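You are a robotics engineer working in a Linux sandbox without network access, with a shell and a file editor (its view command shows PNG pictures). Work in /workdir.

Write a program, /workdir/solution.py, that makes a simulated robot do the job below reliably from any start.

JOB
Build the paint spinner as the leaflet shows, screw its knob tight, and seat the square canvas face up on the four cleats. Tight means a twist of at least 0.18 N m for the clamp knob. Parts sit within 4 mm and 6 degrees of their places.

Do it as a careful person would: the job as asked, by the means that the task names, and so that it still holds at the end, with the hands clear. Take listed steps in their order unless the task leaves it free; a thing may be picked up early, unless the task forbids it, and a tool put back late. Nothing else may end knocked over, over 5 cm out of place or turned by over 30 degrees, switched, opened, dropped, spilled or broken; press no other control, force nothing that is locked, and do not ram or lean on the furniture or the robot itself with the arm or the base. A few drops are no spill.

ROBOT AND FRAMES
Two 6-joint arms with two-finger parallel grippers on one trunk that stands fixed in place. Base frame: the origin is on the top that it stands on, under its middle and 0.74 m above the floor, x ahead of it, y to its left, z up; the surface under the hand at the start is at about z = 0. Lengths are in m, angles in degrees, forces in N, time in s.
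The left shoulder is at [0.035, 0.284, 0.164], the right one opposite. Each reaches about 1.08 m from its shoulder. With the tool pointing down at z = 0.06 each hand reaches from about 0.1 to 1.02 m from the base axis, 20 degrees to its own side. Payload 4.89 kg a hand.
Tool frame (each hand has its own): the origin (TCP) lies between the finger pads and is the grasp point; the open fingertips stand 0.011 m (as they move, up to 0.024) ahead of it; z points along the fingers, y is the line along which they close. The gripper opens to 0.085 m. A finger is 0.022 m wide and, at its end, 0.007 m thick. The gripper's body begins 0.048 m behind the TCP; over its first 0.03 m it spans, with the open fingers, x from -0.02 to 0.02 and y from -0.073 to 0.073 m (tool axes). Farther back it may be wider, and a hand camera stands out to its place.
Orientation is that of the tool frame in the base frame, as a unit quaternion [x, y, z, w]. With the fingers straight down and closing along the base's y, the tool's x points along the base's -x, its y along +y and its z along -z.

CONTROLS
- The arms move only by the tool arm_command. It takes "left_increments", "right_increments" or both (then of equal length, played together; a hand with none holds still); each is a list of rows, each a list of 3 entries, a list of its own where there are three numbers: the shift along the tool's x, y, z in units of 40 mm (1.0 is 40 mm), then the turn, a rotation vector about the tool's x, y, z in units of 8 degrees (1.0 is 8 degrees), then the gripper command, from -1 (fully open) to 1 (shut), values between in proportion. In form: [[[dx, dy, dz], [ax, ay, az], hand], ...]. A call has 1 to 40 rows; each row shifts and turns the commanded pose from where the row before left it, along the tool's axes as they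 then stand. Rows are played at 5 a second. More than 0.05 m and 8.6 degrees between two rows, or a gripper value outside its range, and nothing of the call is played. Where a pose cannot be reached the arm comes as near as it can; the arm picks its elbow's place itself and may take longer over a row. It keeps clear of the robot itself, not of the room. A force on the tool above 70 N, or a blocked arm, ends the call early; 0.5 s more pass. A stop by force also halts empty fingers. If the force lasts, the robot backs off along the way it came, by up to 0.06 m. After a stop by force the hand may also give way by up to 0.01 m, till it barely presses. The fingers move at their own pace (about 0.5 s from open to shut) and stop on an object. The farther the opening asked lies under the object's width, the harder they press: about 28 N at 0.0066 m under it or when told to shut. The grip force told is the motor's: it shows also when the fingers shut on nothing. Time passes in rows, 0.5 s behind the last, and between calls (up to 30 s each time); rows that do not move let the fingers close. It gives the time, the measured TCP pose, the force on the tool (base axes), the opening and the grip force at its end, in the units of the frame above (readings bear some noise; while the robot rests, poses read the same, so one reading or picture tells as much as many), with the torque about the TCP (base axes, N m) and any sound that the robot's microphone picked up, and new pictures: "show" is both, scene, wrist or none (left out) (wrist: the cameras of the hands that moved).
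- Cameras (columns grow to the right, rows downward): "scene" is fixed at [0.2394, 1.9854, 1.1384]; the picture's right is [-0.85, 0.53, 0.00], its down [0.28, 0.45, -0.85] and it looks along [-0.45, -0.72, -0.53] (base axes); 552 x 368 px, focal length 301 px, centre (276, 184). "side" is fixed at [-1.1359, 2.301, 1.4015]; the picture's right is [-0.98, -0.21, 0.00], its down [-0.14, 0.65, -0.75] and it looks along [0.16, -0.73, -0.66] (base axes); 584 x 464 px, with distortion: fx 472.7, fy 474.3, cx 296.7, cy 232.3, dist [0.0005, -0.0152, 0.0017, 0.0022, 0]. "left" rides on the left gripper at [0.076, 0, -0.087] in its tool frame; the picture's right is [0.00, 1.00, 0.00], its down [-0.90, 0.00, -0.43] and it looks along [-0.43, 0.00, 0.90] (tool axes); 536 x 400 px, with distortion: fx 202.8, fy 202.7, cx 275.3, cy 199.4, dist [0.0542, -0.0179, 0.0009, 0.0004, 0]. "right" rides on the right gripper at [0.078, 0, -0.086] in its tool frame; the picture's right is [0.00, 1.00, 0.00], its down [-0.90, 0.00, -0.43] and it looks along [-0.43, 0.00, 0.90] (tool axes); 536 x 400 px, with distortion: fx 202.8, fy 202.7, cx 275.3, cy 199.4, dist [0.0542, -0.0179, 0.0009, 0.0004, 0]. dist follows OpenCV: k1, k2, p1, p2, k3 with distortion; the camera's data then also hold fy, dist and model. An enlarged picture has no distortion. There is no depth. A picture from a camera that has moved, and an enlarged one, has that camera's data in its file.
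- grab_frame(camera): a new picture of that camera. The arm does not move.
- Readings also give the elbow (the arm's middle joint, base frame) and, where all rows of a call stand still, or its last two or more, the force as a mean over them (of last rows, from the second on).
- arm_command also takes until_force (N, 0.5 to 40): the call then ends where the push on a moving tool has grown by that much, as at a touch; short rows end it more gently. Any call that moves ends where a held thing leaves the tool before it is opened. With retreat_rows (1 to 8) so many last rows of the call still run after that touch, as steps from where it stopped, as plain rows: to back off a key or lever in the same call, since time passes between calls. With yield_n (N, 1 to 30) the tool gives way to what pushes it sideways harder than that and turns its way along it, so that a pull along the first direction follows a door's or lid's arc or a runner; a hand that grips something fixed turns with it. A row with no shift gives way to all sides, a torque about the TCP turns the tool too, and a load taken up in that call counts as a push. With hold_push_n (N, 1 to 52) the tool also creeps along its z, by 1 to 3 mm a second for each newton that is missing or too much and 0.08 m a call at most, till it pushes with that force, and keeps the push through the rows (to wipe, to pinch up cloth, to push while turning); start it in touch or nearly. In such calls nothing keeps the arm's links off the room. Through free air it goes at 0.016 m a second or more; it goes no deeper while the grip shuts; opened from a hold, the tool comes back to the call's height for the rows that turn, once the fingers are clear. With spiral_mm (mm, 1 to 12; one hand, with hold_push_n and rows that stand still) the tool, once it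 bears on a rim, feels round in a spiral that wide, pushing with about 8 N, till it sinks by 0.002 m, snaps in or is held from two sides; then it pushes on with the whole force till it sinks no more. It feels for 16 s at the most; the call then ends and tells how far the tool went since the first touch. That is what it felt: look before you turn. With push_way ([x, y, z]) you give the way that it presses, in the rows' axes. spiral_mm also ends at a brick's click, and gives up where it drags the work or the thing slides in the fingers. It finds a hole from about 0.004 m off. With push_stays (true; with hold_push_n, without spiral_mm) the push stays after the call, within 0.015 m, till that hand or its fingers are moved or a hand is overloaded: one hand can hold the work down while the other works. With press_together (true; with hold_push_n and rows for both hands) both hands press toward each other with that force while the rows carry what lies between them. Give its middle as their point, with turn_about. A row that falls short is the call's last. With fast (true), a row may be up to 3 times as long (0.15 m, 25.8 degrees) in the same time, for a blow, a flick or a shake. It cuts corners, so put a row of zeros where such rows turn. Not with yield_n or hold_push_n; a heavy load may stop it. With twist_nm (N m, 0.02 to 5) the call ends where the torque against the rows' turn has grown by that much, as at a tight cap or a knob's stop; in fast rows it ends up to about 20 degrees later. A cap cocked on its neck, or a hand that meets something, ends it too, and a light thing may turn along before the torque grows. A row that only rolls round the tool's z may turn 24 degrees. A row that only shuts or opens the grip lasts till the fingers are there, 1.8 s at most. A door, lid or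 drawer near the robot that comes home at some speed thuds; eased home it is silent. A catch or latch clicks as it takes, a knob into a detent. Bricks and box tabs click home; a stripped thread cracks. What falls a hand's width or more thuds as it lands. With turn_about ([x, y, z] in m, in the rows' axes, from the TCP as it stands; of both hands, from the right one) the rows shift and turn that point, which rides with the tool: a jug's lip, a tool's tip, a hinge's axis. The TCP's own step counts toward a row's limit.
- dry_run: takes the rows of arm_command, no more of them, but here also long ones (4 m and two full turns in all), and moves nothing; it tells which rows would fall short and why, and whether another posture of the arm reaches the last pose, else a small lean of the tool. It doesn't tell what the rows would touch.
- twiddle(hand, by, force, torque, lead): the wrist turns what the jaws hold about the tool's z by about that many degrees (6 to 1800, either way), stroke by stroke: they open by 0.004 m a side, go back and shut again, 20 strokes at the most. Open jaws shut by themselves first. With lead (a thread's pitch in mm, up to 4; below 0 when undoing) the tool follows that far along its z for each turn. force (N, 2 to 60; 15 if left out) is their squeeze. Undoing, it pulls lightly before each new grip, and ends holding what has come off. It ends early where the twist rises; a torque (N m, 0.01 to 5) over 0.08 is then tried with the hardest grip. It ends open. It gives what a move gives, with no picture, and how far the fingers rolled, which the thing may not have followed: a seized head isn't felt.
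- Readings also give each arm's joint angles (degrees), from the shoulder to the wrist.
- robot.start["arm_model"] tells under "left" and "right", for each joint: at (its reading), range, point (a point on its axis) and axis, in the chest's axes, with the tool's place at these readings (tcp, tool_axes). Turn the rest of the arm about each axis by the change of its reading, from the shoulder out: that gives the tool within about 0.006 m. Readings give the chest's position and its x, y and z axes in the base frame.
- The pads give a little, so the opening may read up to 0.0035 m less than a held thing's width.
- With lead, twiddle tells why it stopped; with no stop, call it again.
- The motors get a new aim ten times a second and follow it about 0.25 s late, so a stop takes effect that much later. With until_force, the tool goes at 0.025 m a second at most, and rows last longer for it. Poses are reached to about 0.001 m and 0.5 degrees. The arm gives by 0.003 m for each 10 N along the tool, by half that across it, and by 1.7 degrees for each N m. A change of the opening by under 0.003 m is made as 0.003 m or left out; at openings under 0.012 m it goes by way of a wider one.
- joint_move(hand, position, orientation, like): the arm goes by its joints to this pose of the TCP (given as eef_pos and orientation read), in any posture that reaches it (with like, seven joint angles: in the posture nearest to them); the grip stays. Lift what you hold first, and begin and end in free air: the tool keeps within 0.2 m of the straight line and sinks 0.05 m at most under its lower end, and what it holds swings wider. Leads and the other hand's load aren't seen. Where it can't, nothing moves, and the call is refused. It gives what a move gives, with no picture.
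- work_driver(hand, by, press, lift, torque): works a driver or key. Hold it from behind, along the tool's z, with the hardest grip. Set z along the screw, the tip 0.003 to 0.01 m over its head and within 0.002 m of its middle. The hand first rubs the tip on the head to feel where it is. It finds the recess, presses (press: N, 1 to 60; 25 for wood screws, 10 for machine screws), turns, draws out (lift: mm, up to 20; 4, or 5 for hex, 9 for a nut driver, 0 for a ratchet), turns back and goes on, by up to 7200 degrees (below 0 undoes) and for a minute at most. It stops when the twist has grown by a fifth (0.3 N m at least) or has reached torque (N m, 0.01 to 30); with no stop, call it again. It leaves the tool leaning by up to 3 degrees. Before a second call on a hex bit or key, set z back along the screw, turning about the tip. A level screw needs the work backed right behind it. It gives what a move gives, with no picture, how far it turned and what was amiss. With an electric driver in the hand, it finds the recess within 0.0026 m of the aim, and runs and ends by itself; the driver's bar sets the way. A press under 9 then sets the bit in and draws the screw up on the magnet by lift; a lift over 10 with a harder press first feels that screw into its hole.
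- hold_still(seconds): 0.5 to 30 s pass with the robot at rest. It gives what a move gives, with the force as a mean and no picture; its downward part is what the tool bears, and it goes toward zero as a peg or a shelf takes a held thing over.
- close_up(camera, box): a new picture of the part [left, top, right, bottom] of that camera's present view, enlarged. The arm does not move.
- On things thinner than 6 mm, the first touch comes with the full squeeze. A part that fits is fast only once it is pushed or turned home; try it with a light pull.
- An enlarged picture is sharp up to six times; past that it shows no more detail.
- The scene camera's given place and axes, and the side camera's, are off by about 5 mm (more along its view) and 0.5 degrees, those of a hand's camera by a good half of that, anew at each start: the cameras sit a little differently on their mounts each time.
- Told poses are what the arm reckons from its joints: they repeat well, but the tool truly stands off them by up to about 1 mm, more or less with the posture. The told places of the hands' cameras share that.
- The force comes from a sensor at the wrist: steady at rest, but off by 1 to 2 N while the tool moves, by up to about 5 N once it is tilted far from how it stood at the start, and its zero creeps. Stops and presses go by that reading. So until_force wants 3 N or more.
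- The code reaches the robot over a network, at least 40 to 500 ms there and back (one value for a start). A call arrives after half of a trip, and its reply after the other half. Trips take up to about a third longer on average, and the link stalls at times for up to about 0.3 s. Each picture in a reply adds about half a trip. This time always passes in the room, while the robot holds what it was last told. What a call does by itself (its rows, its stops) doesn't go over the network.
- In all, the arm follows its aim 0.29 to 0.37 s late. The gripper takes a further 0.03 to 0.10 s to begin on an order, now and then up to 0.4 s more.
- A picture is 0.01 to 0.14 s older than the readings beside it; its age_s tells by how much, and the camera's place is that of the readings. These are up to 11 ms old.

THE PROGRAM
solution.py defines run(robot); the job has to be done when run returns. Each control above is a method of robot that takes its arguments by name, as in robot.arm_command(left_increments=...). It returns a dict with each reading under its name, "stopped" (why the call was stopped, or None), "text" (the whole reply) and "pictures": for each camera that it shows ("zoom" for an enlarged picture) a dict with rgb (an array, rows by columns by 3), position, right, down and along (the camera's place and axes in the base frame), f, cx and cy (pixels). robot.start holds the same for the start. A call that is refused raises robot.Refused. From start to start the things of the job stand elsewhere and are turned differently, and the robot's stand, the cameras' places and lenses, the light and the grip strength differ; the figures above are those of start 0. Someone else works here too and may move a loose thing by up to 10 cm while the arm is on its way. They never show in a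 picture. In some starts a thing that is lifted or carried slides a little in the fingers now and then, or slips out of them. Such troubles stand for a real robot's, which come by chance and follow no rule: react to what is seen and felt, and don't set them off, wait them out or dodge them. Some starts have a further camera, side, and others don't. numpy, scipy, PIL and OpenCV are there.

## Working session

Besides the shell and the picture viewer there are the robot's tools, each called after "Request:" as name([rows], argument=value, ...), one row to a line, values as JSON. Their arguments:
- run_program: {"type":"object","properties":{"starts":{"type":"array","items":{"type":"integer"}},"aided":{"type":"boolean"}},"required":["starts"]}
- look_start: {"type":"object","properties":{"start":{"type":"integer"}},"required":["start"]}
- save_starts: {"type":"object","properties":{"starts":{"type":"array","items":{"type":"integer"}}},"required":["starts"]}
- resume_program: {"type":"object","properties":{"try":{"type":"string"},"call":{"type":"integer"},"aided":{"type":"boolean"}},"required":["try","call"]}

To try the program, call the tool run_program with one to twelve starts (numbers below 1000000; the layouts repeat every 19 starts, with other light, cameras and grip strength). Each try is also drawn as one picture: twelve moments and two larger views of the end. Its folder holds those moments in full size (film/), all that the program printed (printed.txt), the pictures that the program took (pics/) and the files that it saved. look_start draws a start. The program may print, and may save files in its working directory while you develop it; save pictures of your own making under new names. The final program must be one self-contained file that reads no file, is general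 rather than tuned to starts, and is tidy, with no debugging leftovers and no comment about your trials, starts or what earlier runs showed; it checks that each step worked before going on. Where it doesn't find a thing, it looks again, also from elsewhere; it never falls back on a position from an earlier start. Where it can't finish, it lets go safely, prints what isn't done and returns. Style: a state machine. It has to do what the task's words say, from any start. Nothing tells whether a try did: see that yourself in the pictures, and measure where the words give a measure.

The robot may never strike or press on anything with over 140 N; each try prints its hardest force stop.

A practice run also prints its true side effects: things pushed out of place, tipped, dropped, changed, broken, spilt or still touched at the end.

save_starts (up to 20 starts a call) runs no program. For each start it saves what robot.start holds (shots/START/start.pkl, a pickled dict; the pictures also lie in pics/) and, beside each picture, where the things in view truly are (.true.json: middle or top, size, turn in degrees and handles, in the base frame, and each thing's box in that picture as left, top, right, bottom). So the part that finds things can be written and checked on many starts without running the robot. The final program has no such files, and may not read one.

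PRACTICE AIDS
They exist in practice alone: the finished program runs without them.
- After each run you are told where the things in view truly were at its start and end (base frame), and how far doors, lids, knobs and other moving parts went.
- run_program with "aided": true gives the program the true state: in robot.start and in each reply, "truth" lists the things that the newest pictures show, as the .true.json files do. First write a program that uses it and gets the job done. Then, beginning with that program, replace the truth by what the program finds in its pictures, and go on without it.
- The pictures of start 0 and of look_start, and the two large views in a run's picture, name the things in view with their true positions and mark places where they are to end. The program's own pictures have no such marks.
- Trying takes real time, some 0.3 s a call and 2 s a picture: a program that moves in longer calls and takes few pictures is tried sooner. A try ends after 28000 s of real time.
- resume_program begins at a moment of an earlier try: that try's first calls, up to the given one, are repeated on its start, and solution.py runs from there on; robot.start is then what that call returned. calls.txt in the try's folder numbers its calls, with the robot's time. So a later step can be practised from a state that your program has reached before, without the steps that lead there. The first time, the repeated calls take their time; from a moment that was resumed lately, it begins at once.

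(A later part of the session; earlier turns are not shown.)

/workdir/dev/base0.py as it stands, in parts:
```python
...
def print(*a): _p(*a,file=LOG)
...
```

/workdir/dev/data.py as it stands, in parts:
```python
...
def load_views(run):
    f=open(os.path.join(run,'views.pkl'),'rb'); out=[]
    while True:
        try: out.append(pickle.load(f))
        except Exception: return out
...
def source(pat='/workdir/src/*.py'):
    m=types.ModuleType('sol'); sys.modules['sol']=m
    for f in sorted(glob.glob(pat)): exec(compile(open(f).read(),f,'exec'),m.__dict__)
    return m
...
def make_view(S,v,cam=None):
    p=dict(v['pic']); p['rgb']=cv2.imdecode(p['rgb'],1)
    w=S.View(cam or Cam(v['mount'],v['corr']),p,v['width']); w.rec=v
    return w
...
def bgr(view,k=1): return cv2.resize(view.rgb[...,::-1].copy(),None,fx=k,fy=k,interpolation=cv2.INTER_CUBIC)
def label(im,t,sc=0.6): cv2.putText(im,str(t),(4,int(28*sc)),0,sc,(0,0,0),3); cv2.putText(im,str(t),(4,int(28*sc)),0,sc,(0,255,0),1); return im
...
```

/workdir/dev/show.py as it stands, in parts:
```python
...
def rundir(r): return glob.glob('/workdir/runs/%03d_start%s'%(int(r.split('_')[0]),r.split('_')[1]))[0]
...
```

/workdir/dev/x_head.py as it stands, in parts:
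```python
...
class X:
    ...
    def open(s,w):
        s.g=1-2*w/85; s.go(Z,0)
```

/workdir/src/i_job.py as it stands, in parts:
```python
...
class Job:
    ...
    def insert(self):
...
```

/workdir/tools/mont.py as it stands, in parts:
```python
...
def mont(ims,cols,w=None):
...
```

```bash
cd /workdir; cat src/f_scene.py
```

```text
# ------------------------------------------------------------------------------------ finding things

RINGS, ARMS = (BEARING, WASHER, KNOB), (LOWER_ARM, UPPER_ARM)
WHEELS = (BEARING, KNOB)            # thick enough to come to rest on their rims
LIKELY = 0.38                       # the least merit of a sighting
PLAN_CELL = 1.25 * MM
STRAY_CANVAS = (                    # its orientation and the height of its middle: flat, and else on an edge
    [(turn((0, 0, yaw)), height) for yaw in range(0, 90, 6) for height in (0.025, 0.11)],
    [(turn((0, 0, yaw)) @ turn((tilt, 0, 0)), 0.015 + 0.07 * np.sin(np.radians(tilt)))
     for yaw in range(0, 360, 10) for tilt in (25, 45, 68, 90)])


def level_grid(xs, ys, cell, z):
    x, y = np.meshgrid(np.arange(*xs, cell), np.arange(*ys, cell))
    return np.dstack([x, y, np.full_like(x, z)])


def ground_plan(view):
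    """The places of a level grid at the height of small parts, and how the view's edges run there."""
    rows, columns = view.rgb.shape[:2]
    seen = view.on_level([(0, 0), (columns, 0), (0, rows), (columns, rows)], 0.018)
    low, high = np.maximum(seen.min(0), view.eye - 0.4), np.minimum(seen.max(0), view.eye + 0.4)
    grid = level_grid((low[0], high[0]), (low[1], high[1]), PLAN_CELL, 0.018)
    level = cv2.remap(view.rgb, np.float32(view.project(grid)), None, cv2.INTER_LINEAR, borderMode=cv2.BORDER_REPLICATE)
    return grid, edge_directions(*contrast(level, 1.0))


def peaks(grid, score, least):
    """The places at which the score is highest, the best first."""
    highest = (score == cv2.dilate(score, np.ones((21, 21)))) & (score > least)
    return grid[highest][np.argsort(-score[highest])]


def ring_hints(view):
    """Places where a disc of about the size of the bearing, washer and knob has a hole."""
    grid, runs = ground_plan(view)
    u, v = np.meshgrid(*[np.arange(-18, 19)] * 2)
    score = 1.0
    for radius, spread in ((16.3, 1.8), (5.5, 2.2)):
        band = np.exp(-((np.hypot(u, v) * PLAN_CELL / MM - radius) / spread) ** 2)
        kernel = band / band.sum() * np.exp(2j * np.arctan2(v, u))
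        match = cv2.filter2D(runs[..., 0], -1, kernel.real) + cv2.filter2D(runs[..., 1], -1, kernel.imag)
        score = score * np.maximum(match, 0) ** (2 / 3 if radius > 10 else 1 / 3)
    return [(place, 0.0) for place in peaks(grid, score, 0.2)[:6]]


def specks(view):
    """Places where anything of about that size stands out from the ground."""
    grid, runs = ground_plan(view)
    within, around = (cv2.GaussianBlur(np.linalg.norm(runs, axis=2), (0, 0), spread) for spread in (7, 16))
    return peaks(grid, within - 1.3 * around, 0.04)


def blob_hints(view, shape, mask):
    """Places and headings of the patches of a mask that are big enough to be this shape."""
    count, labels, stats, _ = cv2.connectedComponentsWithStats(cv2.morphologyEx(mask, cv2.MORPH_OPEN, np.ones((3, 3))))
    hints = []
    for label in np.flatnonzero(stats[1:, cv2.CC_STAT_AREA] > 60) + 1:
        places = view.on_level(np.argwhere(labels == label)[:, ::-1], 0.03 if shape.height > 0.03 else 0.018)
        area = len(places) * view.pixel_size(places.mean(0)) ** 2
        if 0.2 < area / min(4 * shape.radius * shape.height, 2.5 * shape.radius ** 2):
            middle, sides, angle = cv2.minAreaRect(np.float32(places[:, :2]))
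            hints.append((np.r_[middle, places[0, 2]], angle + 90 * (sides[0] < sides[1])))
    return hints


def bright_strips(view):
    """A mask of what is white, narrow, and brighter than what lies beside it."""
    blue = cv2.GaussianBlur(np.float32(view.rgb[..., 2]), (0, 0), 1)
    size = int(0.045 / view.pixel_size(view.on_level(view.centre, 0)))
    strips = (blue > 1.17 * cv2.morphologyEx(blue, cv2.MORPH_OPEN, np.ones((size, size)))) & (view.hsv[..., 2] > 0.6)
    return strips * view.mask("white")


def around(tilt, spins=(0,), step=10):
    """Orientations that lean by this much to every side, each with these turns about its own axis."""
    return [turn((0, 0, a)) @ turn((0, tilt, 0)) @ turn((0, 0, b)) for a in range(0, 360, step) for b in spins]


def ways_to_lie(shape, yaw, uneven, astray):
    """Lists of the orientations in which a part can rest, the likeliest list first."""
    def along(*rolls):
        return [turn((0, 0, yaw + d)) @ turn((roll, 0, 0)) for roll in rolls for d in np.arange(-3, 3.1, 0.75)]

    standing = [turn((0, 0, a)) for a in np.arange(0, shape.symmetry or 1, 7.5)]
    if shape is CLEAT:
        return [standing + around(80), around(139) + (around(62) + around(98)) * uneven]
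    if shape is HUB:
        return [standing, around(60, (0, 30, 60)), around(90, (0, 30, 60)) + around(140, (0, 45))]
    if shape in ARMS:
        return [along(0), along(-90, 90)]
    if shape is CANVAS:
        return [along(90)]
    leaning, upside_down = around(16, step=45) + around(27, step=30), around(180, step=360)
    return ([standing] + [leaning] * (uneven and shape is not FOOT)
            + [around(90, step=15) + upside_down * (shape is KNOB)] * (astray and shape in WHEELS))


def slid_along(view, shape, place, screens):
    """The likeliest poses along an arm's own line, where its row of holes fits in more than one way."""
    slid = [place @ pose((slide * MM, 0, 0)) for slide in range(-114, 115, 6)]
    return search(view, shape, sorted(slid, key=lambda other: norm(other - place)), 0.004, screens, keep=4)


def edge_up(place):
    """Of the four poses that the square canvas may be given, the one whose y points up most."""
    return max(quarter_turns(place), key=lambda turned: turned[2, 1])


def right_way_round(views, shape, place, screens):
    """The pose of the canvas or the knob, turned over if what marks its back shows on the other side."""
    def back_shows(side):
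        slants = {view: angle_between(view.eye - side[:3, 3], -side[:3, 2]) for view in views
                  if view.inside(view.project(side[:3, 3]))}
        facing = [view for view in sorted(slants, key=slants.get)[:2] if slants[view] < 78]
        return Fit(facing, BACKS[shape], side, (0.001, 0.001, 0.001, 0, 0, 0), screens).share if facing else 0.3

    return max(place, turned_over(shape, place), key=back_shows)


class Scene:
    """What is known of the things on the table."""

    def __init__(self):
        self.board, self.leaflets, self.room = (Thing(shape) for shape in (BOARD, LEAFLETS, ROOM))
        self.mast = Thing(MAST, np.eye(4))
        self.parts = [Thing(shape) for shape in (FOOT, BEARING, HUB, LOWER_ARM, UPPER_ARM, WASHER, KNOB,
                                                 CLEAT, CLEAT, CLEAT, CLEAT, CANVAS)]
        self.foot, self.bearing, self.hub, self.lower, self.upper, self.washer, self.knob = self.parts[:7]
        self.cleats, self.canvas = self.parts[7:11], self.parts[11]
        self.spinner = None         # under the middle of the foot, with x along the lower arm
        self.lost = False           # whether the spinner has to be looked for anew
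        self.astray = set()         # the shapes of parts that have gone missing, and may lie any way up
        self.strays = []            # cleats seen on the table while the canvas hides which ones are built in
        self.parks = {}             # for each arm, the postures in which it can wait
        self.balks = []             # postures that the robot would not take, each with that of the other arm
        self.seats = {self.foot: np.eye(4)}     # the parts that are built in, with their poses in the spinner

    @property
    def top(self):
        """The middle of the spinner at the height of its cleats."""
        return self.spinner[:3, 3] + 0.1 * UP

    @property
    def covered(self):
        """Whether the canvas is over the spinner."""
        return self.canvas.pose is not None and norm((self.canvas.pose - self.spinner)[:2, 3]) < 0.035

    @property
    def buried(self):
        """Whether the canvas lies on the spinner without being seated."""
        canvas = self.canvas
        return (canvas in self.known(*self.seats) and (is_face_up(canvas.pose) or is_face_down(canvas.pose))
                and canvas.corners[:, 2].max() > 0.075 and norm(canvas.middle - self.top) < 0.2)

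    def find_board(self, views):
        grid = level_grid((0.0, 0.8), (-0.8, 0.8), 2.5 * MM, BOARD_SIZE[2])
        wood = np.uint8(sum(sample(view.mask("wood"), view.project(grid)) for view in views) > 0)
        wood = cv2.morphologyEx(wood, cv2.MORPH_CLOSE, np.ones((3, 3)))
        wood = cv2.morphologyEx(wood, cv2.MORPH_OPEN, np.ones((9, 9)))
        best = (0, None)
        for yaw in np.arange(-20, 20.1, 1.0):
            outline = apply(upright((0, 0, 0), yaw), BOARD.solids[0].corners)[:, :2] / (2.5 * MM) + 200
            kernel = cv2.fillConvexPoly(np.zeros((401, 401), np.float32), cv2.convexHull(np.int32(outline.round())), 1)
            cover = cv2.filter2D(np.float32(wood), -1, kernel / kernel.sum(), borderType=cv2.BORDER_CONSTANT)
            if cover.max() > best[0]:
                best = cover.max(), upright(grid[cover > cover.max() - 0.002].mean(0) * (1, 1, 0), yaw)
        if best[0] < 0.6:
            raise Trouble("the board was not found")
        fit = Fit(views, BOARD, best[1], (0.02, 0.02, 0, 0, 0, 3), reach=12 * MM)
        self.board.pose = self.leaflets.pose = fit.pose
        self.room.pose = upright(fit.pose[:3, 3])

    def off_board(self, points):
        """How far each point lies outside the board's outline; it is negative inside."""
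        return (np.abs(apply(inverse(self.board.pose), points)[..., :2]) - BOARD_SIZE[:2] / 2).max(-1)

    def off_foot(self, points):
        """How far each point lies outside the foot's rim; it is negative inside."""
        middle = (np.inf, 0) if self.foot.pose is None else self.foot.pose[:2, 3]
        return np.linalg.norm(points[..., :2] - middle, axis=-1) - 0.0675

    def resting(self, shape, rotation, middle):
        """The pose of a part with its middle over this point, let down onto the table, the board or the foot."""
        place = pose(middle - rotation @ shape.middle, rotation)
        corners = apply(place, shape.corners)
        ground = BOARD_SIZE[2] * (self.off_board(corners) < 0)
        if shape is not FOOT:
            ground += np.interp(self.off_foot(corners), (-0.0375, 0), (0.019, 0.007), right=0)
        if shape is WASHER and norm((apply(self.board.pose, WASHER_STAND) - middle)[:2]) < 0.012:
            ground = WASHER_STAND[2]
        return shifted(place, UP * (ground - corners[:, 2]).max())

    def seen_resting(self, view, shape, rotation, point):
        """The resting pose in which a part's middle shows where this point does."""
        height = apply(self.resting(shape, rotation, point), shape.middle)[2]
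        return self.resting(shape, rotation, view.on_level(view.project(point), height))

    def is_uneven(self, point, things):
        """Whether a part that lies here may lean on the board's edge, the foot, a peg or one of these things."""
        props = min(thing.distance([(*point[:2], 0.018)])[0] for thing in (Thing(PEGS, self.board.pose), *things))
        return bool(min(abs(self.off_board(point)), self.off_foot(point), props) < 0.022)

    def is_over_table(self, point):
        return self.room.distance([(*point[:2], -0.04)])[0] < 0

    def open_to_view(self, view, point, screens, margin=-2 * MM):
        """Whether the point lies over the table, well within the view, and behind nothing."""
        return (view.inside(view.project(point), 12) and self.is_over_table(point)
                and not any(screen.hides([point], view.eye, margin)[0] for screen in screens)
                and not self.leaflets.hides([view.on_level(view.project(point), 0.0)], view.eye)[0])

    def examine(self, view, shape, place, yaw, reach, screens=()):
        """How well the shape, resting near this place, explains the view, and its pose there."""
        def fitted(guess):
            loose = 1.0 if tilt_of(guess) > 1 and shape is not CANVAS else 0.1
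            fit = Fit([view], shape, guess, (0.003, 0.003, 0.002 * loose, 4 * loose, 4 * loose, 6), screens)
            mirrors_the_ground = shape is BEARING and tilt_of(guess) > 45
            return fit.share if mirrors_the_ground else merit(view, shape, fit, screens), fit.pose

        def likeliest(rotations):
            guesses = [self.seen_resting(view, shape, rotation, place) for rotation in rotations]
            return max(map(fitted, search(view, shape, guesses, reach, screens, keep=3)), key=first)

        best, doubt, astray = (0.0, None), 0.55 if shape in ARMS else 0.92, shape in self.astray
        for rank, rotations in enumerate(ways_to_lie(shape, yaw, self.is_uneven(place, screens), astray)):
            if best[0] > (0.9 if shape in RINGS else 0.62):
                break
            value, found = likeliest(rotations)
            if shape in ARMS:
                value, found = max((value, found), *map(fitted, slid_along(view, shape, found, screens)), key=first)
            if shape is KNOB and astray:
                found = likeliest([right_way_round([view], shape, found, screens)[:3, :3]])[1]
            best = max(best, (doubt ** rank * value, found), key=first)
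        return best

    def sightings(self, view, shape):
        """The merits and poses of whatever looks like this shape in a wide view."""
        if shape in RINGS:
            hints = view.rings
        else:
            hints = blob_hints(view, shape, bright_strips(view) if shape is LOWER_ARM else view.mask(shape.colour))
        screens = [part for part in self.known() if part is self.canvas or part in self.seats]
        reach = 0.006 if shape in RINGS else 0.6 * shape.radius
        found = [self.examine(view, shape, place, yaw, reach, screens) for place, yaw in hints
                 if self.open_to_view(view, place, screens)]
        return [sighting for sighting in found if sighting[0] > LIKELY]

    def find_canvas(self, views):
        """Looks for the canvas in its rack, and failing that wherever it may have fallen."""
        guess, best = self.board.pose @ RACK, (0.6, None)
        for view in views:
            if view.inside(view.project(apply(guess, CANVAS.middle))):
                fit = Fit([view], CANVAS, search(view, CANVAS, [guess], 0.04)[0], (0.003, 0.003, 0.001, 1, 2, 2))
                best = max(best, (merit(view, CANVAS, fit), fit.pose), key=first)
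        self.canvas.pose = self.find_stray_canvas(views) if best[1] is None else best[1]

    def could_hold_canvas(self, place):
        """Whether a canvas so placed is over the table, outside the leaflets, and borne by table or spinner."""
        canvas = Thing(CANVAS, place)
        borne = canvas.corners[:, 2].min() < 0.035 or self.off_foot(canvas.middle) < 0.16
        return borne and self.is_over_table(canvas.middle) and self.leaflets.distance([canvas.middle])[0] > 0

    def find_stray_canvas(self, views):
        """The pose of the canvas lying, leaning or standing anywhere on the table, or None."""
        screens, leeway, best = self.known(self.canvas), (0.01, 0.01, 0.02, 8, 8, 5), (0.5, None)
        for ways in STRAY_CANVAS:
            found = []
            for view, column, row in itertools.product(views, (0.15, 0.38, 0.62, 0.85), (0.2, 0.5, 0.8)):
                pixel = np.array([column, row]) * view.rgb.shape[1::-1]
                guesses = [pose(view.on_level(pixel, height) - way @ CANVAS.middle, way) for way, height in ways]
                for guess in search(view, CANVAS, guesses, 0.07, screens, keep=2):
                    fit = Fit([view], CANVAS, guess, leeway, screens, reach=9 * MM)
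                    if self.could_hold_canvas(fit.pose):
                        found.append((merit(view, CANVAS, fit, screens), fit.pose))
            for value, place in sorted(found, key=first)[-8:]:
                seeing = [view for view in views if view.inside(view.project(apply(place, CANVAS.corners))).any()]
                if seeing:
                    fit = Fit(seeing, CANVAS, place, leeway, screens, reach=6 * MM)
                    best = max(best, (min(fit.share, value), fit.pose), key=first)
            if best[0] > 0.65:
                break
        return None if best[1] is None else edge_up(right_way_round(views, CANVAS, best[1], screens))

    def find_on_rim(self, views, shape):
        """The pose in which several views show a ring on its rim, clear of all that is known, or None."""
        screens, found, best = self.known() + [self.mast, Thing(PEGS, self.board.pose)], [], (0.47, None)
        leeway = (0.003, 0.003, 0.001, 1, 1, 10)
        for view in views:
            for place in specks(view):
                if self.open_to_view(view, place, screens, 0.006):
                    guesses = [self.seen_resting(view, shape, rotation, place) for rotation in around(90, step=20)]
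                    fit = Fit([view], shape, search(view, shape, guesses, 0.009)[0], leeway)
                    found.append((fit.share, fit.pose))
        for _, place in sorted(found, key=first)[-40:]:
            middle = apply(place, shape.middle)
            seeing = [view for view in views if self.open_to_view(view, middle, screens + [view.fingers], 0.01)]
            if len(seeing) > 1:
                fit = Fit(seeing, shape, place, leeway, reach=3 * MM)
                best = max(best, (fit.share, fit.pose), key=first)
        return best[1]

    def find(self, views, wanted):
        """Gives the wanted parts the poses at which the views show them best, or None."""
        for part in wanted:
            part.pose = None
        if self.canvas in wanted:
            self.find_canvas(views)
        ranked = []
        for shape in {part.shape for part in wanted} - {CANVAS}:
            found = [(value, Thing(shape, place)) for view in views for value, place in self.sightings(view, shape)]
            for value, thing in found:
                agreeing = [v for v, other in found if other is not thing and norm(other.middle - thing.middle) < 0.012]
                ranked.append((value + 0.5 * max(agreeing + [0.7 * value]), thing))
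        for value, thing in sorted(ranked, key=lambda pair: -pair[0]):
            others = self.known() + [Thing(BUSHES, self.board.pose)]
            taken = any(other.distance([thing.middle])[0] < 0.004 for other in others)
            waiting = [part for part in wanted if part.shape is thing.shape and part.pose is None]
            if waiting and not taken and (thing.shape not in RINGS or value > 0.9):
                waiting[0].pose = thing.pose

    def take_stock(self, views, held):
        """Looks for the spinner, if it is lost, and for all loose parts; tells whether all were found."""
        if self.lost:
            for part in self.seats:
                part.pose = None
            self.find(views, [self.foot])
            self.lost = self.foot.pose is None
            if not self.lost:
                self.spinner = upright(self.foot.pose[:3, 3], yaw_of(self.spinner))
            self.place_spinner(self.spinner)
        self.find(views, [part for part in self.parts if part not in self.seats and part not in held])
        for part in self.parts:
            if part.pose is None and part.shape in self.astray.intersection(WHEELS):
                part.pose = self.find_on_rim(views, part.shape)
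        self.strays = [Thing(CLEAT, place) for view in views if self.buried for _, place in self.sightings(view, CLEAT)]
        return len(self.known()) == len(self.parts) and not self.lost

    def spare_places(self, part, attitude, choice=1):
        """Poses in which the part, in this attitude, can be laid down at so many of the board's freest spots."""
        spots = apply(self.board.pose, level_grid((-0.11, 0.06), (-0.34, 0.35), 0.02, 0.03).reshape(-1, 3))
        skins = [apply(thing.pose, thing.shape.skin) for thing in self.known(part) + self.strays]
        others = np.vstack([apply(self.board.pose, PEGS.corners)] + skins)[:, :2]
        room = np.minimum(cdist(spots[:, :2], others).min(1), 0.12)
        spots = spots[np.argsort(0.1 * np.hypot(spots[:, 0] - 0.33, spots[:, 1]) - room)[:3 * choice:3]]
        places = [self.resting(part.shape, turn((0, 0, yaw)) @ attitude, spot)
                  for spot in spots for yaw in range(0, 360, 20)]
        return [place for place in places if cdist(apply(place, part.shape.skin)[:, :2], others).min() > 0.01]

    def known(self, *but):
        return [part for part in self.parts if part.pose is not None and part not in but]

    def obstacles(self, *but):
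        fixtures = (self.room, self.mast, self.board, self.leaflets)
        return [thing for thing in fixtures if thing.pose is not None] + self.known(*but)

    def freest_yaw(self):
        """How to turn the cross so that it hangs least over the parts that are still to be fetched."""
        def crowding(yaw, parts):
            ends = np.array([self.spinner[:3, 3] + r * heading(yaw) for r in (-0.12, -0.08, 0.08, 0.12)])
            gaps = [cdist(ends[:, :2], apply(part.pose, part.shape.skin)[:, :2]).min() for part in parts]
            return sum(np.exp(-gap / 0.025) for gap in gaps)

        def cost(yaw):
            return (abs(wrap(yaw - 45, 90)) / 2000 + crowding(yaw, self.known(*earlier))
                    + crowding(yaw + 90, self.known(self.upper, *earlier)))

        earlier = (self.hub, self.lower, *self.seats)
        return min(range(0, 180, 5), key=cost)

    def build_in(self, part, seat):
        self.seats[part], part.pose = seat, self.spinner @ seat

    def place_spinner(self, place):
        self.spinner = place
        for part, seat in self.seats.items():
            part.pose = place @ seat
```

```bash
cd /workdir; python3 dev/show.py 105_147:111,145,209,211,212,213 3x520; cp /tmp/m.png /tmp/m1.png; python3 - <<'E'
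import sys; sys.path.insert(0,'/workdir/dev')
from show import *
S=source(); R=load_views(rundir('105_147'))
ims=[label(bgr(make_view(S,R[i])),'v%d'%i) for i in range(191,209)]
cv2.imwrite('/tmp/m2.png',mont(ims,5,380))
E
```

```text
(no output)
```

View /tmp/m1.png

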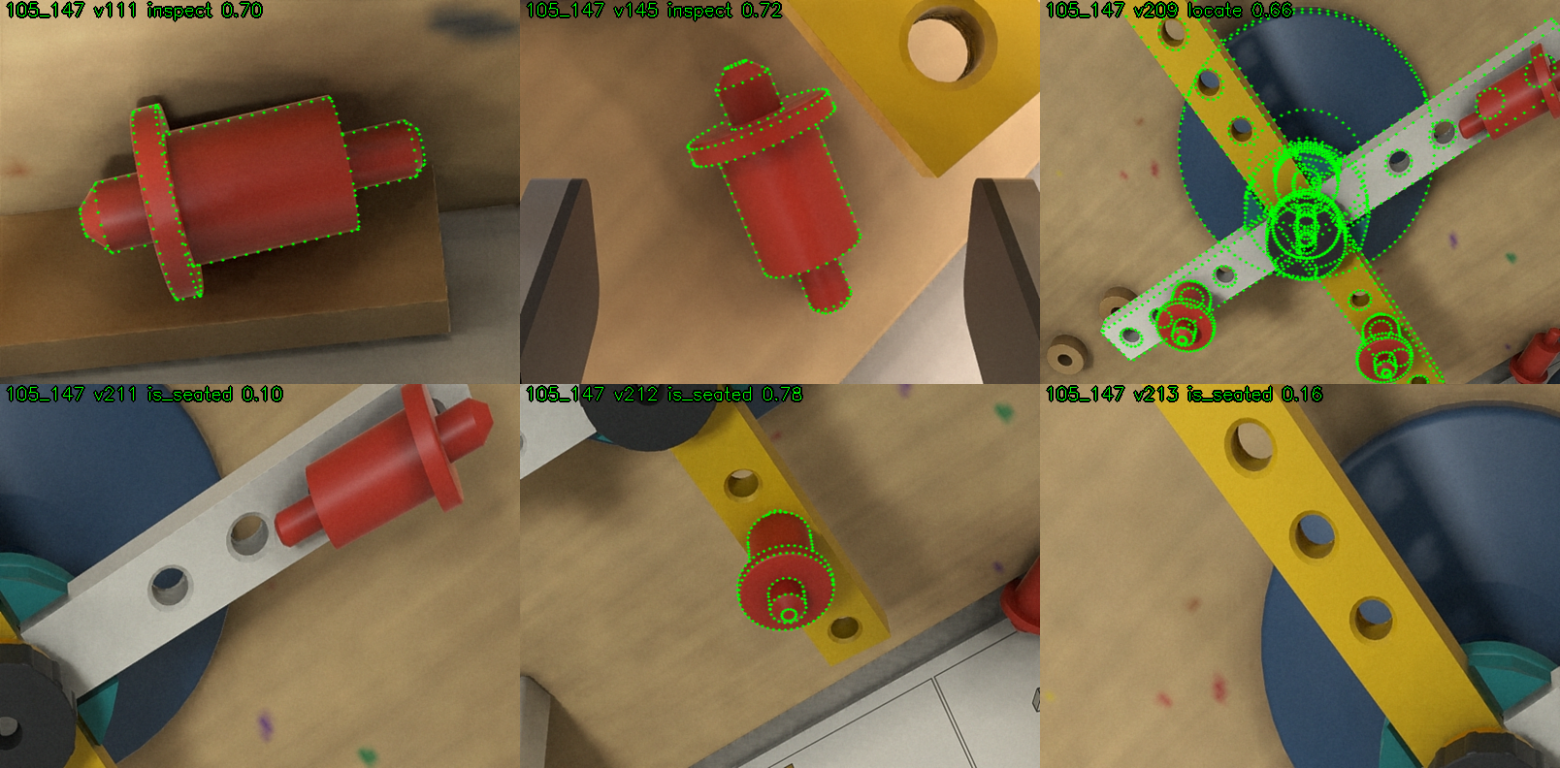

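View /tmp/m2.png

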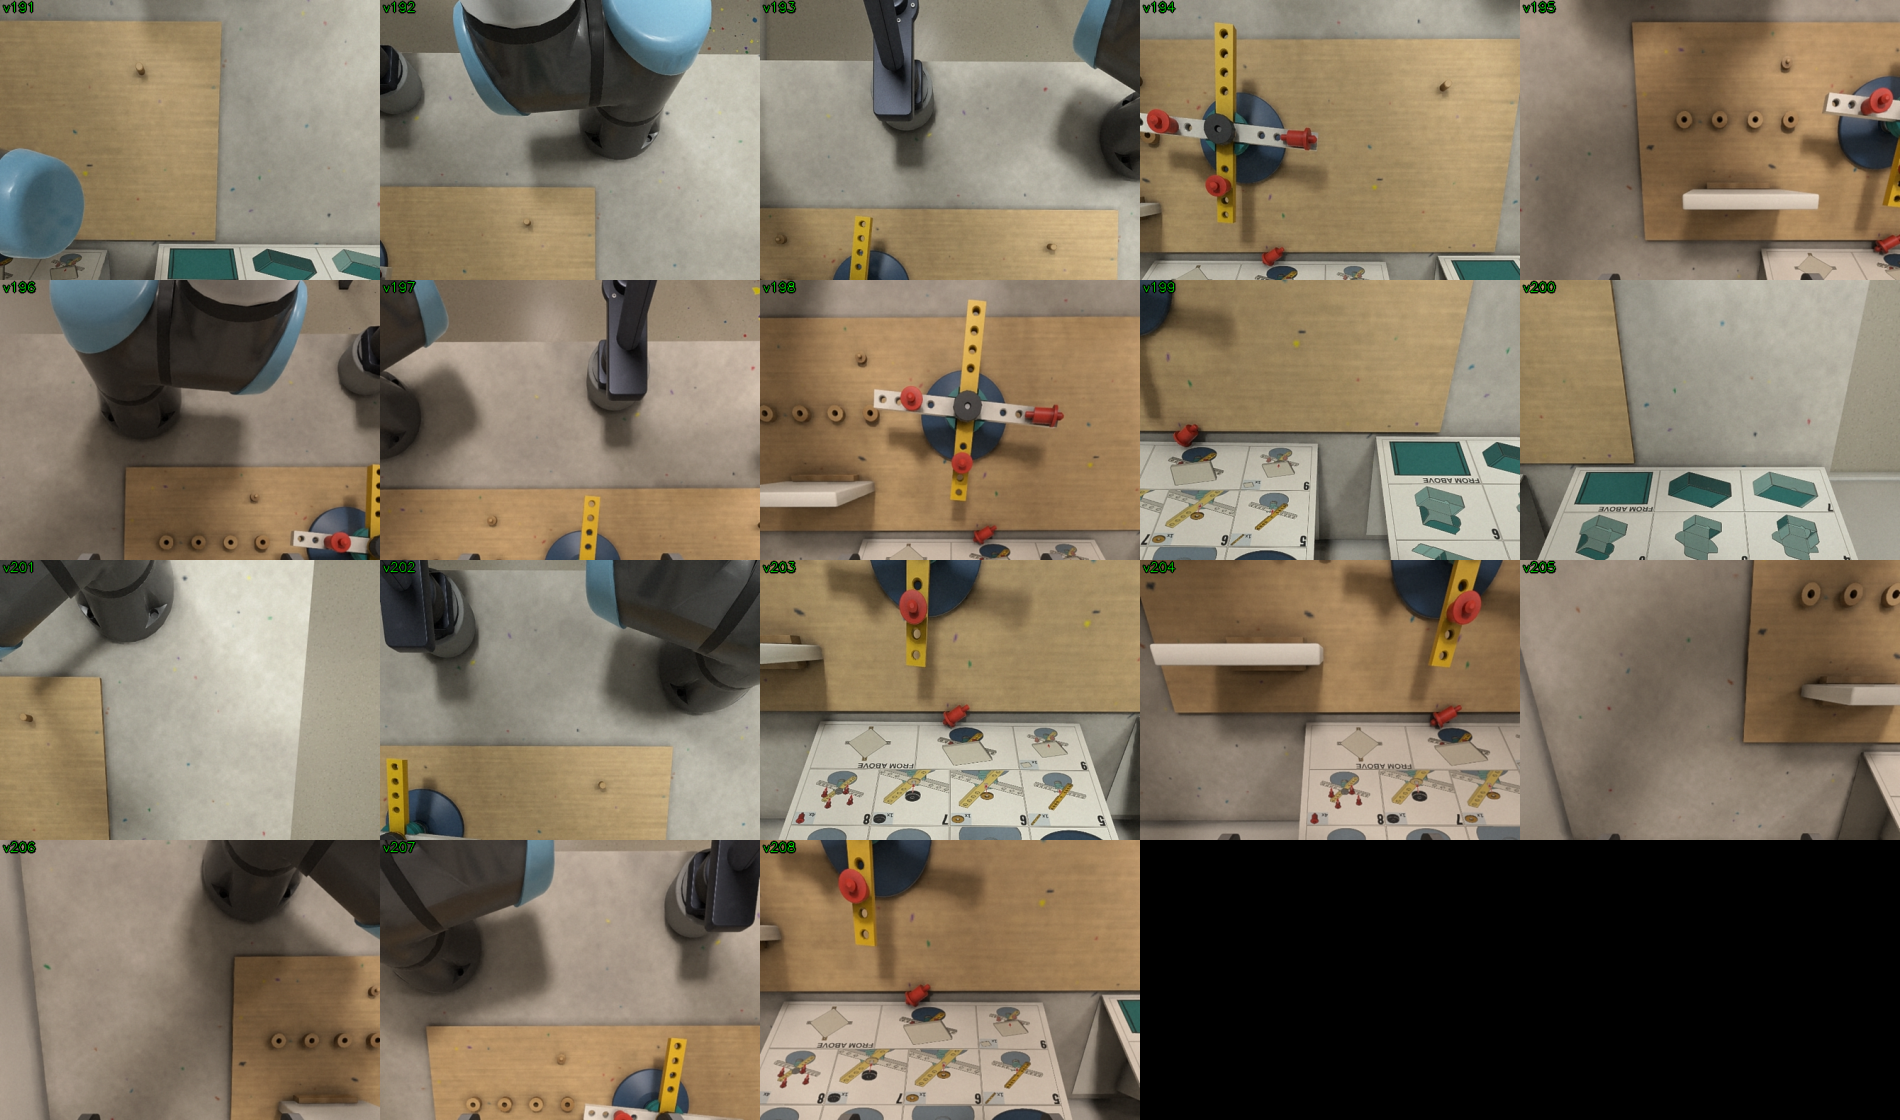

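```bash
cd /workdir; cat src/c_cam.py src/e_fit.py; python3 - <<'E'
import json,glob
for s in (0,14,9):
    f=glob.glob('/workdir/shots/%d/pics/*scene*.true.json'%s)+glob.glob('/workdir/shots/%d/*scene*.true.json'%s)
    for t in json.load(open(f[0])) if isinstance(json.load(open(f[0])),list) else json.load(open(f[0])).get('things',[]):
        if 'leaflet' in t['name'] or 'board' in t['name']: print(s,t)
E
```

```text
# ----------------------------------------------------------------------------------------- cameras

ANY_HUE = (-60, 300)
COLOURS = {                         # ranges of hue, saturation and value
    "red": ((-20, 18), (0.47, 1), (0.1, 1)), "teal": ((135, 196), (0.2, 1), (0.08, 1)),
    "blue": ((198, 228), (0.16, 0.7), (0.1, 0.65)), "yellow": ((39, 62), (0.6, 1), (0.3, 1)),
    "wood": ((24, 43), (0.29, 0.6), (0.2, 1)), "brass": ((33, 65), (0.27, 1), (0.12, 1)),
    "white": (ANY_HUE, (0, 0.28), (0.4, 1)), "grey": (ANY_HUE, (0, 0.3), (0.2, 1)),
    "black": (ANY_HUE, (0, 0.36), (0, 0.58))}
BACKDROPS = np.log([(1.048, 0.911), (1.202, 0.707)])    # red and blue against green, of the table and of the board


def contrast(rgb, blur):
    """How brightness and colour change across and down a picture, in units of its own grain."""
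    tones = cv2.GaussianBlur(np.log(np.float32(rgb) + 12), (0, 0), blur)
    tones = cv2.transform(tones, blur * np.array([[0.3, 0.4, 0.3], [1, -1, 0], [0.4, 0.4, -0.8]]))
    across, down = (cv2.Scharr(tones, -1, dx, 1 - dx) / 12.8 for dx in (1, 0))
    grain = float(1.5 * np.sqrt(np.percentile((across[::3, ::3] ** 2 + down[::3, ::3] ** 2).sum(2), 35)) + 0.02)
    return across / grain, down / grain


def edge_directions(across, down):
    """Cosine and sine of twice each edge's direction; they fade where there is no edge."""
    doubled = np.dstack([(across ** 2 - down ** 2).sum(2), 2 * (across * down).sum(2)])
    return doubled / ((across ** 2 + down ** 2).sum(2, keepdims=True) + 12)


def told_pose(picture):
    axes = np.column_stack([picture["right"], picture["down"], picture["along"]])
    return pose(picture["position"], Rotation.from_matrix(axes).as_matrix())


class View:
    """An enlarged, undistorted picture of a hand camera, with the hand's state when it was taken."""

    def __init__(self, camera, picture, opening, load=()):
        self.camera = camera
        self.rgb = np.ascontiguousarray(picture["rgb"], np.uint8)
        self.focal, self.centre = picture["f"], np.array([picture["cx"], picture["cy"]]) - 0.5
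        self.told = told_pose(picture)
        self.tool = self.told @ inverse(camera.mount)
        self.fingers = fingers_at(self.tool, opening - 1.5 * MM)
        self.load = list(load)
        self._slopes = {}

    @property
    def pose(self):
        return self.told @ self.camera.correction

    @property
    def eye(self):
        return self.pose[:3, 3]

    def project(self, points):
        local = apply(inverse(self.pose), points)
        return self.centre + self.focal * local[..., :2] / np.maximum(local[..., 2:], 1e-4)

    def on_level(self, pixels, z):
        """Where the rays through these pixels meet the level plane at height z."""
        flat = (np.asarray(pixels, float) - self.centre) / self.focal
        rays = np.concatenate([flat, np.ones_like(flat[..., :1])], -1) @ self.pose[:3, :3].T
        return self.eye + rays * (z - self.eye[2]) / np.minimum(rays[..., 2:], -1e-3)

    def inside(self, pixels, border=2):
        size = np.array(self.rgb.shape[1::-1])
        return np.all((pixels > border) & (pixels < size - 1 - border), axis=-1)

    def pixel_size(self, point):
        return max(apply(inverse(self.pose), point)[2], 0.03) / self.focal

    def slopes(self, blur):
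        level = int(np.clip(round(2 * np.log2(blur)), 0, 5))
        if level not in self._slopes:
            self._slopes[level] = contrast(self.rgb, 2 ** (level / 2))
        return self._slopes[level]

    def hsv(self):
        balanced = np.float32(np.minimum(self.rgb * self.camera.gains / 255, 1))
        hsv = cv2.cvtColor(cv2.GaussianBlur(balanced, (0, 0), 0.9), cv2.COLOR_RGB2HSV)
        hsv[..., 0] = (hsv[..., 0] + 60) % 360 - 60
        return hsv

    def rings(self):
        return ring_hints(self)

    def mask(self, colour):
        low, high = np.float32(COLOURS[colour]).T
        return cv2.inRange(self.hsv, low, high) // 255


class Camera:
    """A hand camera; `correction` is how it truly sits on its mount, and `gains` undo its colour cast."""

    def __init__(self, arm, picture):
        self.arm = arm
        self.mount = inverse(arm.tool) @ told_pose(picture)
        self.correction, self.gains = np.eye(4), np.ones(3)
        self.size = np.array(picture["rgb"].shape[1::-1])
        self.focal, self.centre = picture["f"], np.array([picture["cx"], picture["cy"]])
        self.radial = np.asarray(picture.get("dist", (0, 0)))[:2]

    def balance(self, views):
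        """Sets the gains so that the table and the board show in their own colours in its wide views."""
        casts = np.array(list(itertools.product(np.linspace(-0.2, 0.2, 41), repeat=2)))
        support = np.ones((len(BACKDROPS), len(casts)))
        for view in views:
            if view.camera is self:
                levels = np.log(cv2.blur(view.rgb, (8, 8))[::12, ::12].reshape(-1, 3) + 0.5)
                tints = levels[:, ::2] - levels[:, 1:2]
                support += [np.exp(-(cdist(casts + backdrop, tints) / 0.03) ** 2).sum(1) for backdrop in BACKDROPS]
        odds = np.sqrt(support).sum(0) * np.exp(-(casts ** 2).sum(1) / 0.2)
        self.gains = np.insert(np.exp(-casts[odds.argmax()]), 1, 1)

    def _enlarge(self, middle, share):
        half = self.size * np.clip(share, 1 / 6, 0.98) / 2
        middle = np.clip(middle, half, self.size - half)
        box = [int(round(v)) for v in (*(middle - half), *(middle + half))]
        arm = self.arm
        picture = arm.rig.call("close_up", camera=arm.name, box=box)["pictures"]["zoom"]
        return View(self, picture, arm.width, [Thing(arm.load.shape, arm.load.pose)] if arm.load else ())

    def look_at(self, points, margin=0.008):
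        """A view that just takes in these points and a margin around them."""
        local = apply(inverse(self.arm.tool @ self.mount @ self.correction), np.atleast_2d(points))
        depth = np.maximum(local[:, 2:], 0.03)
        flat = local[:, :2] / depth
        r2 = np.minimum((flat ** 2).sum(1, keepdims=True), 2.5)
        pixels = self.centre + self.focal * flat * (1 + self.radial[0] * r2 + self.radial[1] * r2 ** 2)
        pad = self.focal * margin / depth
        low, high = np.clip((pixels - pad).min(0), 0, self.size), np.clip((pixels + pad).max(0), 0, self.size)
        return self._enlarge((low + high) / 2, ((high - low) / self.size).max())

    def look_wide(self):
        """A view of the widest stretch that the fingers leave free."""
        return self._enlarge(np.array([self.centre[0], 0]), 0.58)



# ---------------------------------------------------------------------------- fitting shapes to views

def sample(image, pixels):
    grid = np.ascontiguousarray(pixels, np.float32)
    return cv2.remap(image, grid, None, cv2.INTER_LINEAR, borderMode=cv2.BORDER_CONSTANT)


def showing(view, shape, place, screens=()):
    """The edge points of a shape that show in a view, their pixels, and the edges' normals there."""
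    points, tangents = shape.outline(apply(inverse(place), view.eye))
    points, tangents = apply(place, points), tangents @ place[:3, :3].T
    pixels = view.project(points)
    keep = view.inside(pixels)
    for screen in (view.fingers, *screens):
        keep[keep] = ~screen.hides(points[keep], view.eye)
    along = unit(view.project(points[keep] + 1e-4 * tangents[keep]) - pixels[keep])
    return points[keep], pixels[keep], along[:, ::-1] * (1, -1)


def nearest_edges(view, pixels, normals, reach):
    """How far along each normal the likeliest edge lies, in pixels, and how sure it is (0 to 1)."""
    blur = max(1.0, reach / 5)
    offsets = np.linspace(-reach - 1, reach + 1, 2 * int(reach / blur * 1.3 + 2) + 1)
    across, down = (sample(slope, pixels[:, None] + offsets[:, None] * normals[:, None]) for slope in view.slopes(blur))
    nx, ny = normals[:, :1, None], normals[:, 1:, None]
    step, skew = np.linalg.norm(across * nx + down * ny, axis=2), np.linalg.norm(down * nx - across * ny, axis=2)
    before, here, after = step[:, :-2], step[:, 1:-1], step[:, 2:]
    strength = np.maximum(here - 1.5 * skew[:, 1:-1] - 0.6, 0) * (here > before) * (here >= after)
    sureness = strength / (strength + 1.5)
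    best = np.arange(len(pixels)), np.argmax(sureness * np.exp(-(offsets[1:-1] / reach) ** 2), axis=1)
    between = (after - before)[best] / np.maximum(2 * (2 * here - before - after)[best], 1e-6)
    return offsets[1:-1][best[1]] + np.clip(between, -0.5, 0.5) * (offsets[1] - offsets[0]), sureness[best]


def edge_planes(view, shape, place, screens, reach):
    """Edge points, the planes through the eye in which they are seen to lie, and the sureness."""
    points, pixels, normals = showing(view, shape, place, screens)
    if len(points) < 4:
        return np.empty((0, 3)), np.empty((0, 4)), np.empty(0)
    offsets, sureness = nearest_edges(view, pixels, normals, max(2.5, reach / view.pixel_size(points.mean(0))))
    level = ((pixels - view.centre) * normals).sum(1) + offsets
    planes = unit(np.c_[normals, -level / view.focal]) @ view.pose[:3, :3].T
    return points, np.c_[planes, -planes @ view.eye], sureness


class Fit:
    """Where a shape fits the edges in some views, and the `share` of its edges that lie on theirs.

    `leeway` tells how far it may plausibly be from the guess: three shifts and three turns, along
    and about the columns of `axes`.
    """

    def __init__(self, views, shape, guess, leeway, screens=(), reach=1.5 * MM, axes=np.eye(3)):
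        self.pose = guess
        pivot = apply(guess, shape.middle)
        scale = np.kron(np.eye(2), axes) * np.r_[leeway[:3], np.radians(leeway[3:])]
        finest = max(0.45 * MM, 2 * min(view.pixel_size(pivot) for view in views))
        change = np.zeros(6)
        for span in (*np.geomspace(max(reach, finest), finest, 4 + int(reach / (1.5 * MM))), finest):
            found = [edge_planes(view, shape, self.pose, screens, span) for view in views]
            points, planes, sureness = (np.concatenate(column) for column in zip(*found))
            points = apply(inverse(self.pose), points)
            for _ in range(4):
                placed = apply(self.pose, points)
                misses = (placed * planes[:, :3]).sum(1) + planes[:, 3]
                weights = sureness / (1 + (3 * misses / span) ** 2) * 400 / finest ** 2 / max(len(points), 100)
                slopes = np.c_[planes[:, :3], np.cross(placed - apply(self.pose, shape.middle), planes[:, :3])] @ scale
                gradient = slopes.T @ (weights * misses) + change
                change -= np.linalg.solve(slopes.T * weights @ slopes + np.eye(6), gradient)
                shift, spin = np.split(scale @ change, 2)
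                self.pose = pose(pivot + shift, turn(np.degrees(spin))) @ shifted(guess, -pivot)
        self.count = len(points)
        self.share = float(np.sum(np.minimum(3 * sureness, 1) * np.exp(-(misses / finest) ** 2)) / max(len(points), 30))


def search(view, shape, guesses, reach, screens=(), keep=1, level=True):
    """Shifts each guess by up to `reach` to where its edges run like the picture's; gives the best."""
    middle = apply(guesses[0], shape.middle)
    cell = max(1.0, max(0.6 * MM, reach / 25) / view.pixel_size(middle))
    steps = int(np.ceil(reach / view.pixel_size(middle) / cell))
    runs = cv2.resize(edge_directions(*view.slopes(0.6 * cell)), None, None, 1 / cell, 1 / cell, cv2.INTER_AREA)
    runs = np.pad(runs.transpose(2, 0, 1), ((0, 0), (steps, steps + 2), (steps, steps + 2)))
    windows = np.lib.stride_tricks.sliding_window_view(runs, (2 * steps + 1,) * 2, axis=(1, 2))
    results = []
    for guess in guesses:
        _, pixels, normals = showing(view, shape, guess, screens)
        column, row = ((pixels + 0.5) / cell).astype(int).T
        nx, ny = np.float32(normals.T)
        score = np.tensordot(np.array([nx ** 2 - ny ** 2, 2 * nx * ny]), windows[:, row, column]) / max(len(nx), 30)
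        offset = (np.array(np.unravel_index(score.argmax(), score.shape))[::-1] - steps) * cell
        middle = apply(guess, shape.middle)
        if level:
            shift = view.on_level(view.project(middle) + offset, middle[2]) - middle
        else:
            shift = view.pose[:3, :2] @ offset * view.pixel_size(middle)
        results.append((score.max(), shifted(guess, shift)))
    return [place for _, place in sorted(results, key=lambda result: -result[0])[:keep]]


def silhouette(view, thing):
    mask = np.zeros(view.rgb.shape[:2], np.uint8)
    for solid in thing.shape.solids:
        pixels = np.clip(view.project(apply(thing.pose, solid.corners)), -5000, 5000)
        cv2.fillConvexPoly(mask, cv2.convexHull(np.int32(pixels.round())), 1)
    return mask


def merit(view, shape, fit, screens=()):
    """How well a fit is borne out (0 to 1): by its edges, its colour, and how much of it shows."""
    area = silhouette(view, Thing(shape, fit.pose))
    for screen in (view.fingers, *screens):
        area[silhouette(view, screen) > 0] = 0
    coloured = (area & view.mask(shape.colour)).sum() / max(area.sum(), 1)
    shown = fit.count / max(len(shape.outline(apply(inverse(fit.pose), view.eye))[0]), 1)
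    return fit.share * min(1.0, coloured / 0.55) * min(1.0, shown / 0.6)
0 {'name': 'spinner leaflet', 'centre': [0.63, -0.035, 0.133], 'size': [0.42, 0.193, 0.265], 'yaw': -90.0, 'tilt': 0, 'foot_top_z': [0.0, 0.265], 'box': [18, 172, 70, 226]}
0 {'name': 'mailer leaflet', 'centre': [0.624, 0.485, 0.133], 'size': [0.42, 0.193, 0.265], 'yaw': -90.0, 'tilt': 0, 'foot_top_z': [0.0, 0.265], 'box': [10, 203, 77, 303]}
0 {'name': 'spinner board', 'centre': [0.355, -0.035, 0.017], 'size': [0.82, 0.33, 0.034], 'yaw': -90.0, 'tilt': 0, 'foot_top_z': [0.0, 0.034], 'box': [68, 165, 139, 242]}
14 {'name': 'spinner leaflet', 'centre': [0.634, -0.029, 0.133], 'size': [0.42, 0.193, 0.265], 'yaw': -90.0, 'tilt': 0, 'foot_top_z': [0.0, 0.265], 'box': [30, 79, 92, 141]}
14 {'name': 'mailer leaflet', 'centre': [0.624, 0.485, 0.133], 'size': [0.42, 0.193, 0.265], 'yaw': -90.0, 'tilt': 0, 'foot_top_z': [0.0, 0.265], 'box': [0, 112, 65, 193]}
14 {'name': 'spinner board', 'centre': [0.355, -0.035, 0.017], 'size': [0.82, 0.33, 0.034], 'yaw': -90.0, 'tilt': 0, 'foot_top_z': [0.0, 0.034], 'box': [60, 94, 147, 158]}
9 {'name': 'spinner leaflet', 'centre': [0.585, 0.057, 0.133], 'size': [0.42, 0.193, 0.265], 'yaw': -90.0, 'tilt': 0, 'foot_top_z': [0.0, 0.265], 'box': [245, 73, 356, 157]}
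9 {'name': 'spinner board', 'centre': [0.305, 0.065, 0.017], 'size': [0.82, 0.33, 0.034], 'yaw': -90.0, 'tilt': 0, 'foot_top_z': [0.0, 0.034], 'box': [181, 140, 383, 243]}
9 {'name': 'mailer leaflet', 'centre': [0.574, 0.585, 0.133], 'size': [0.42, 0.193, 0.265], 'yaw': -90.0, 'tilt': 0, 'foot_top_z': [0.0, 0.265], 'box': [127, 62, 234, 142]}
```

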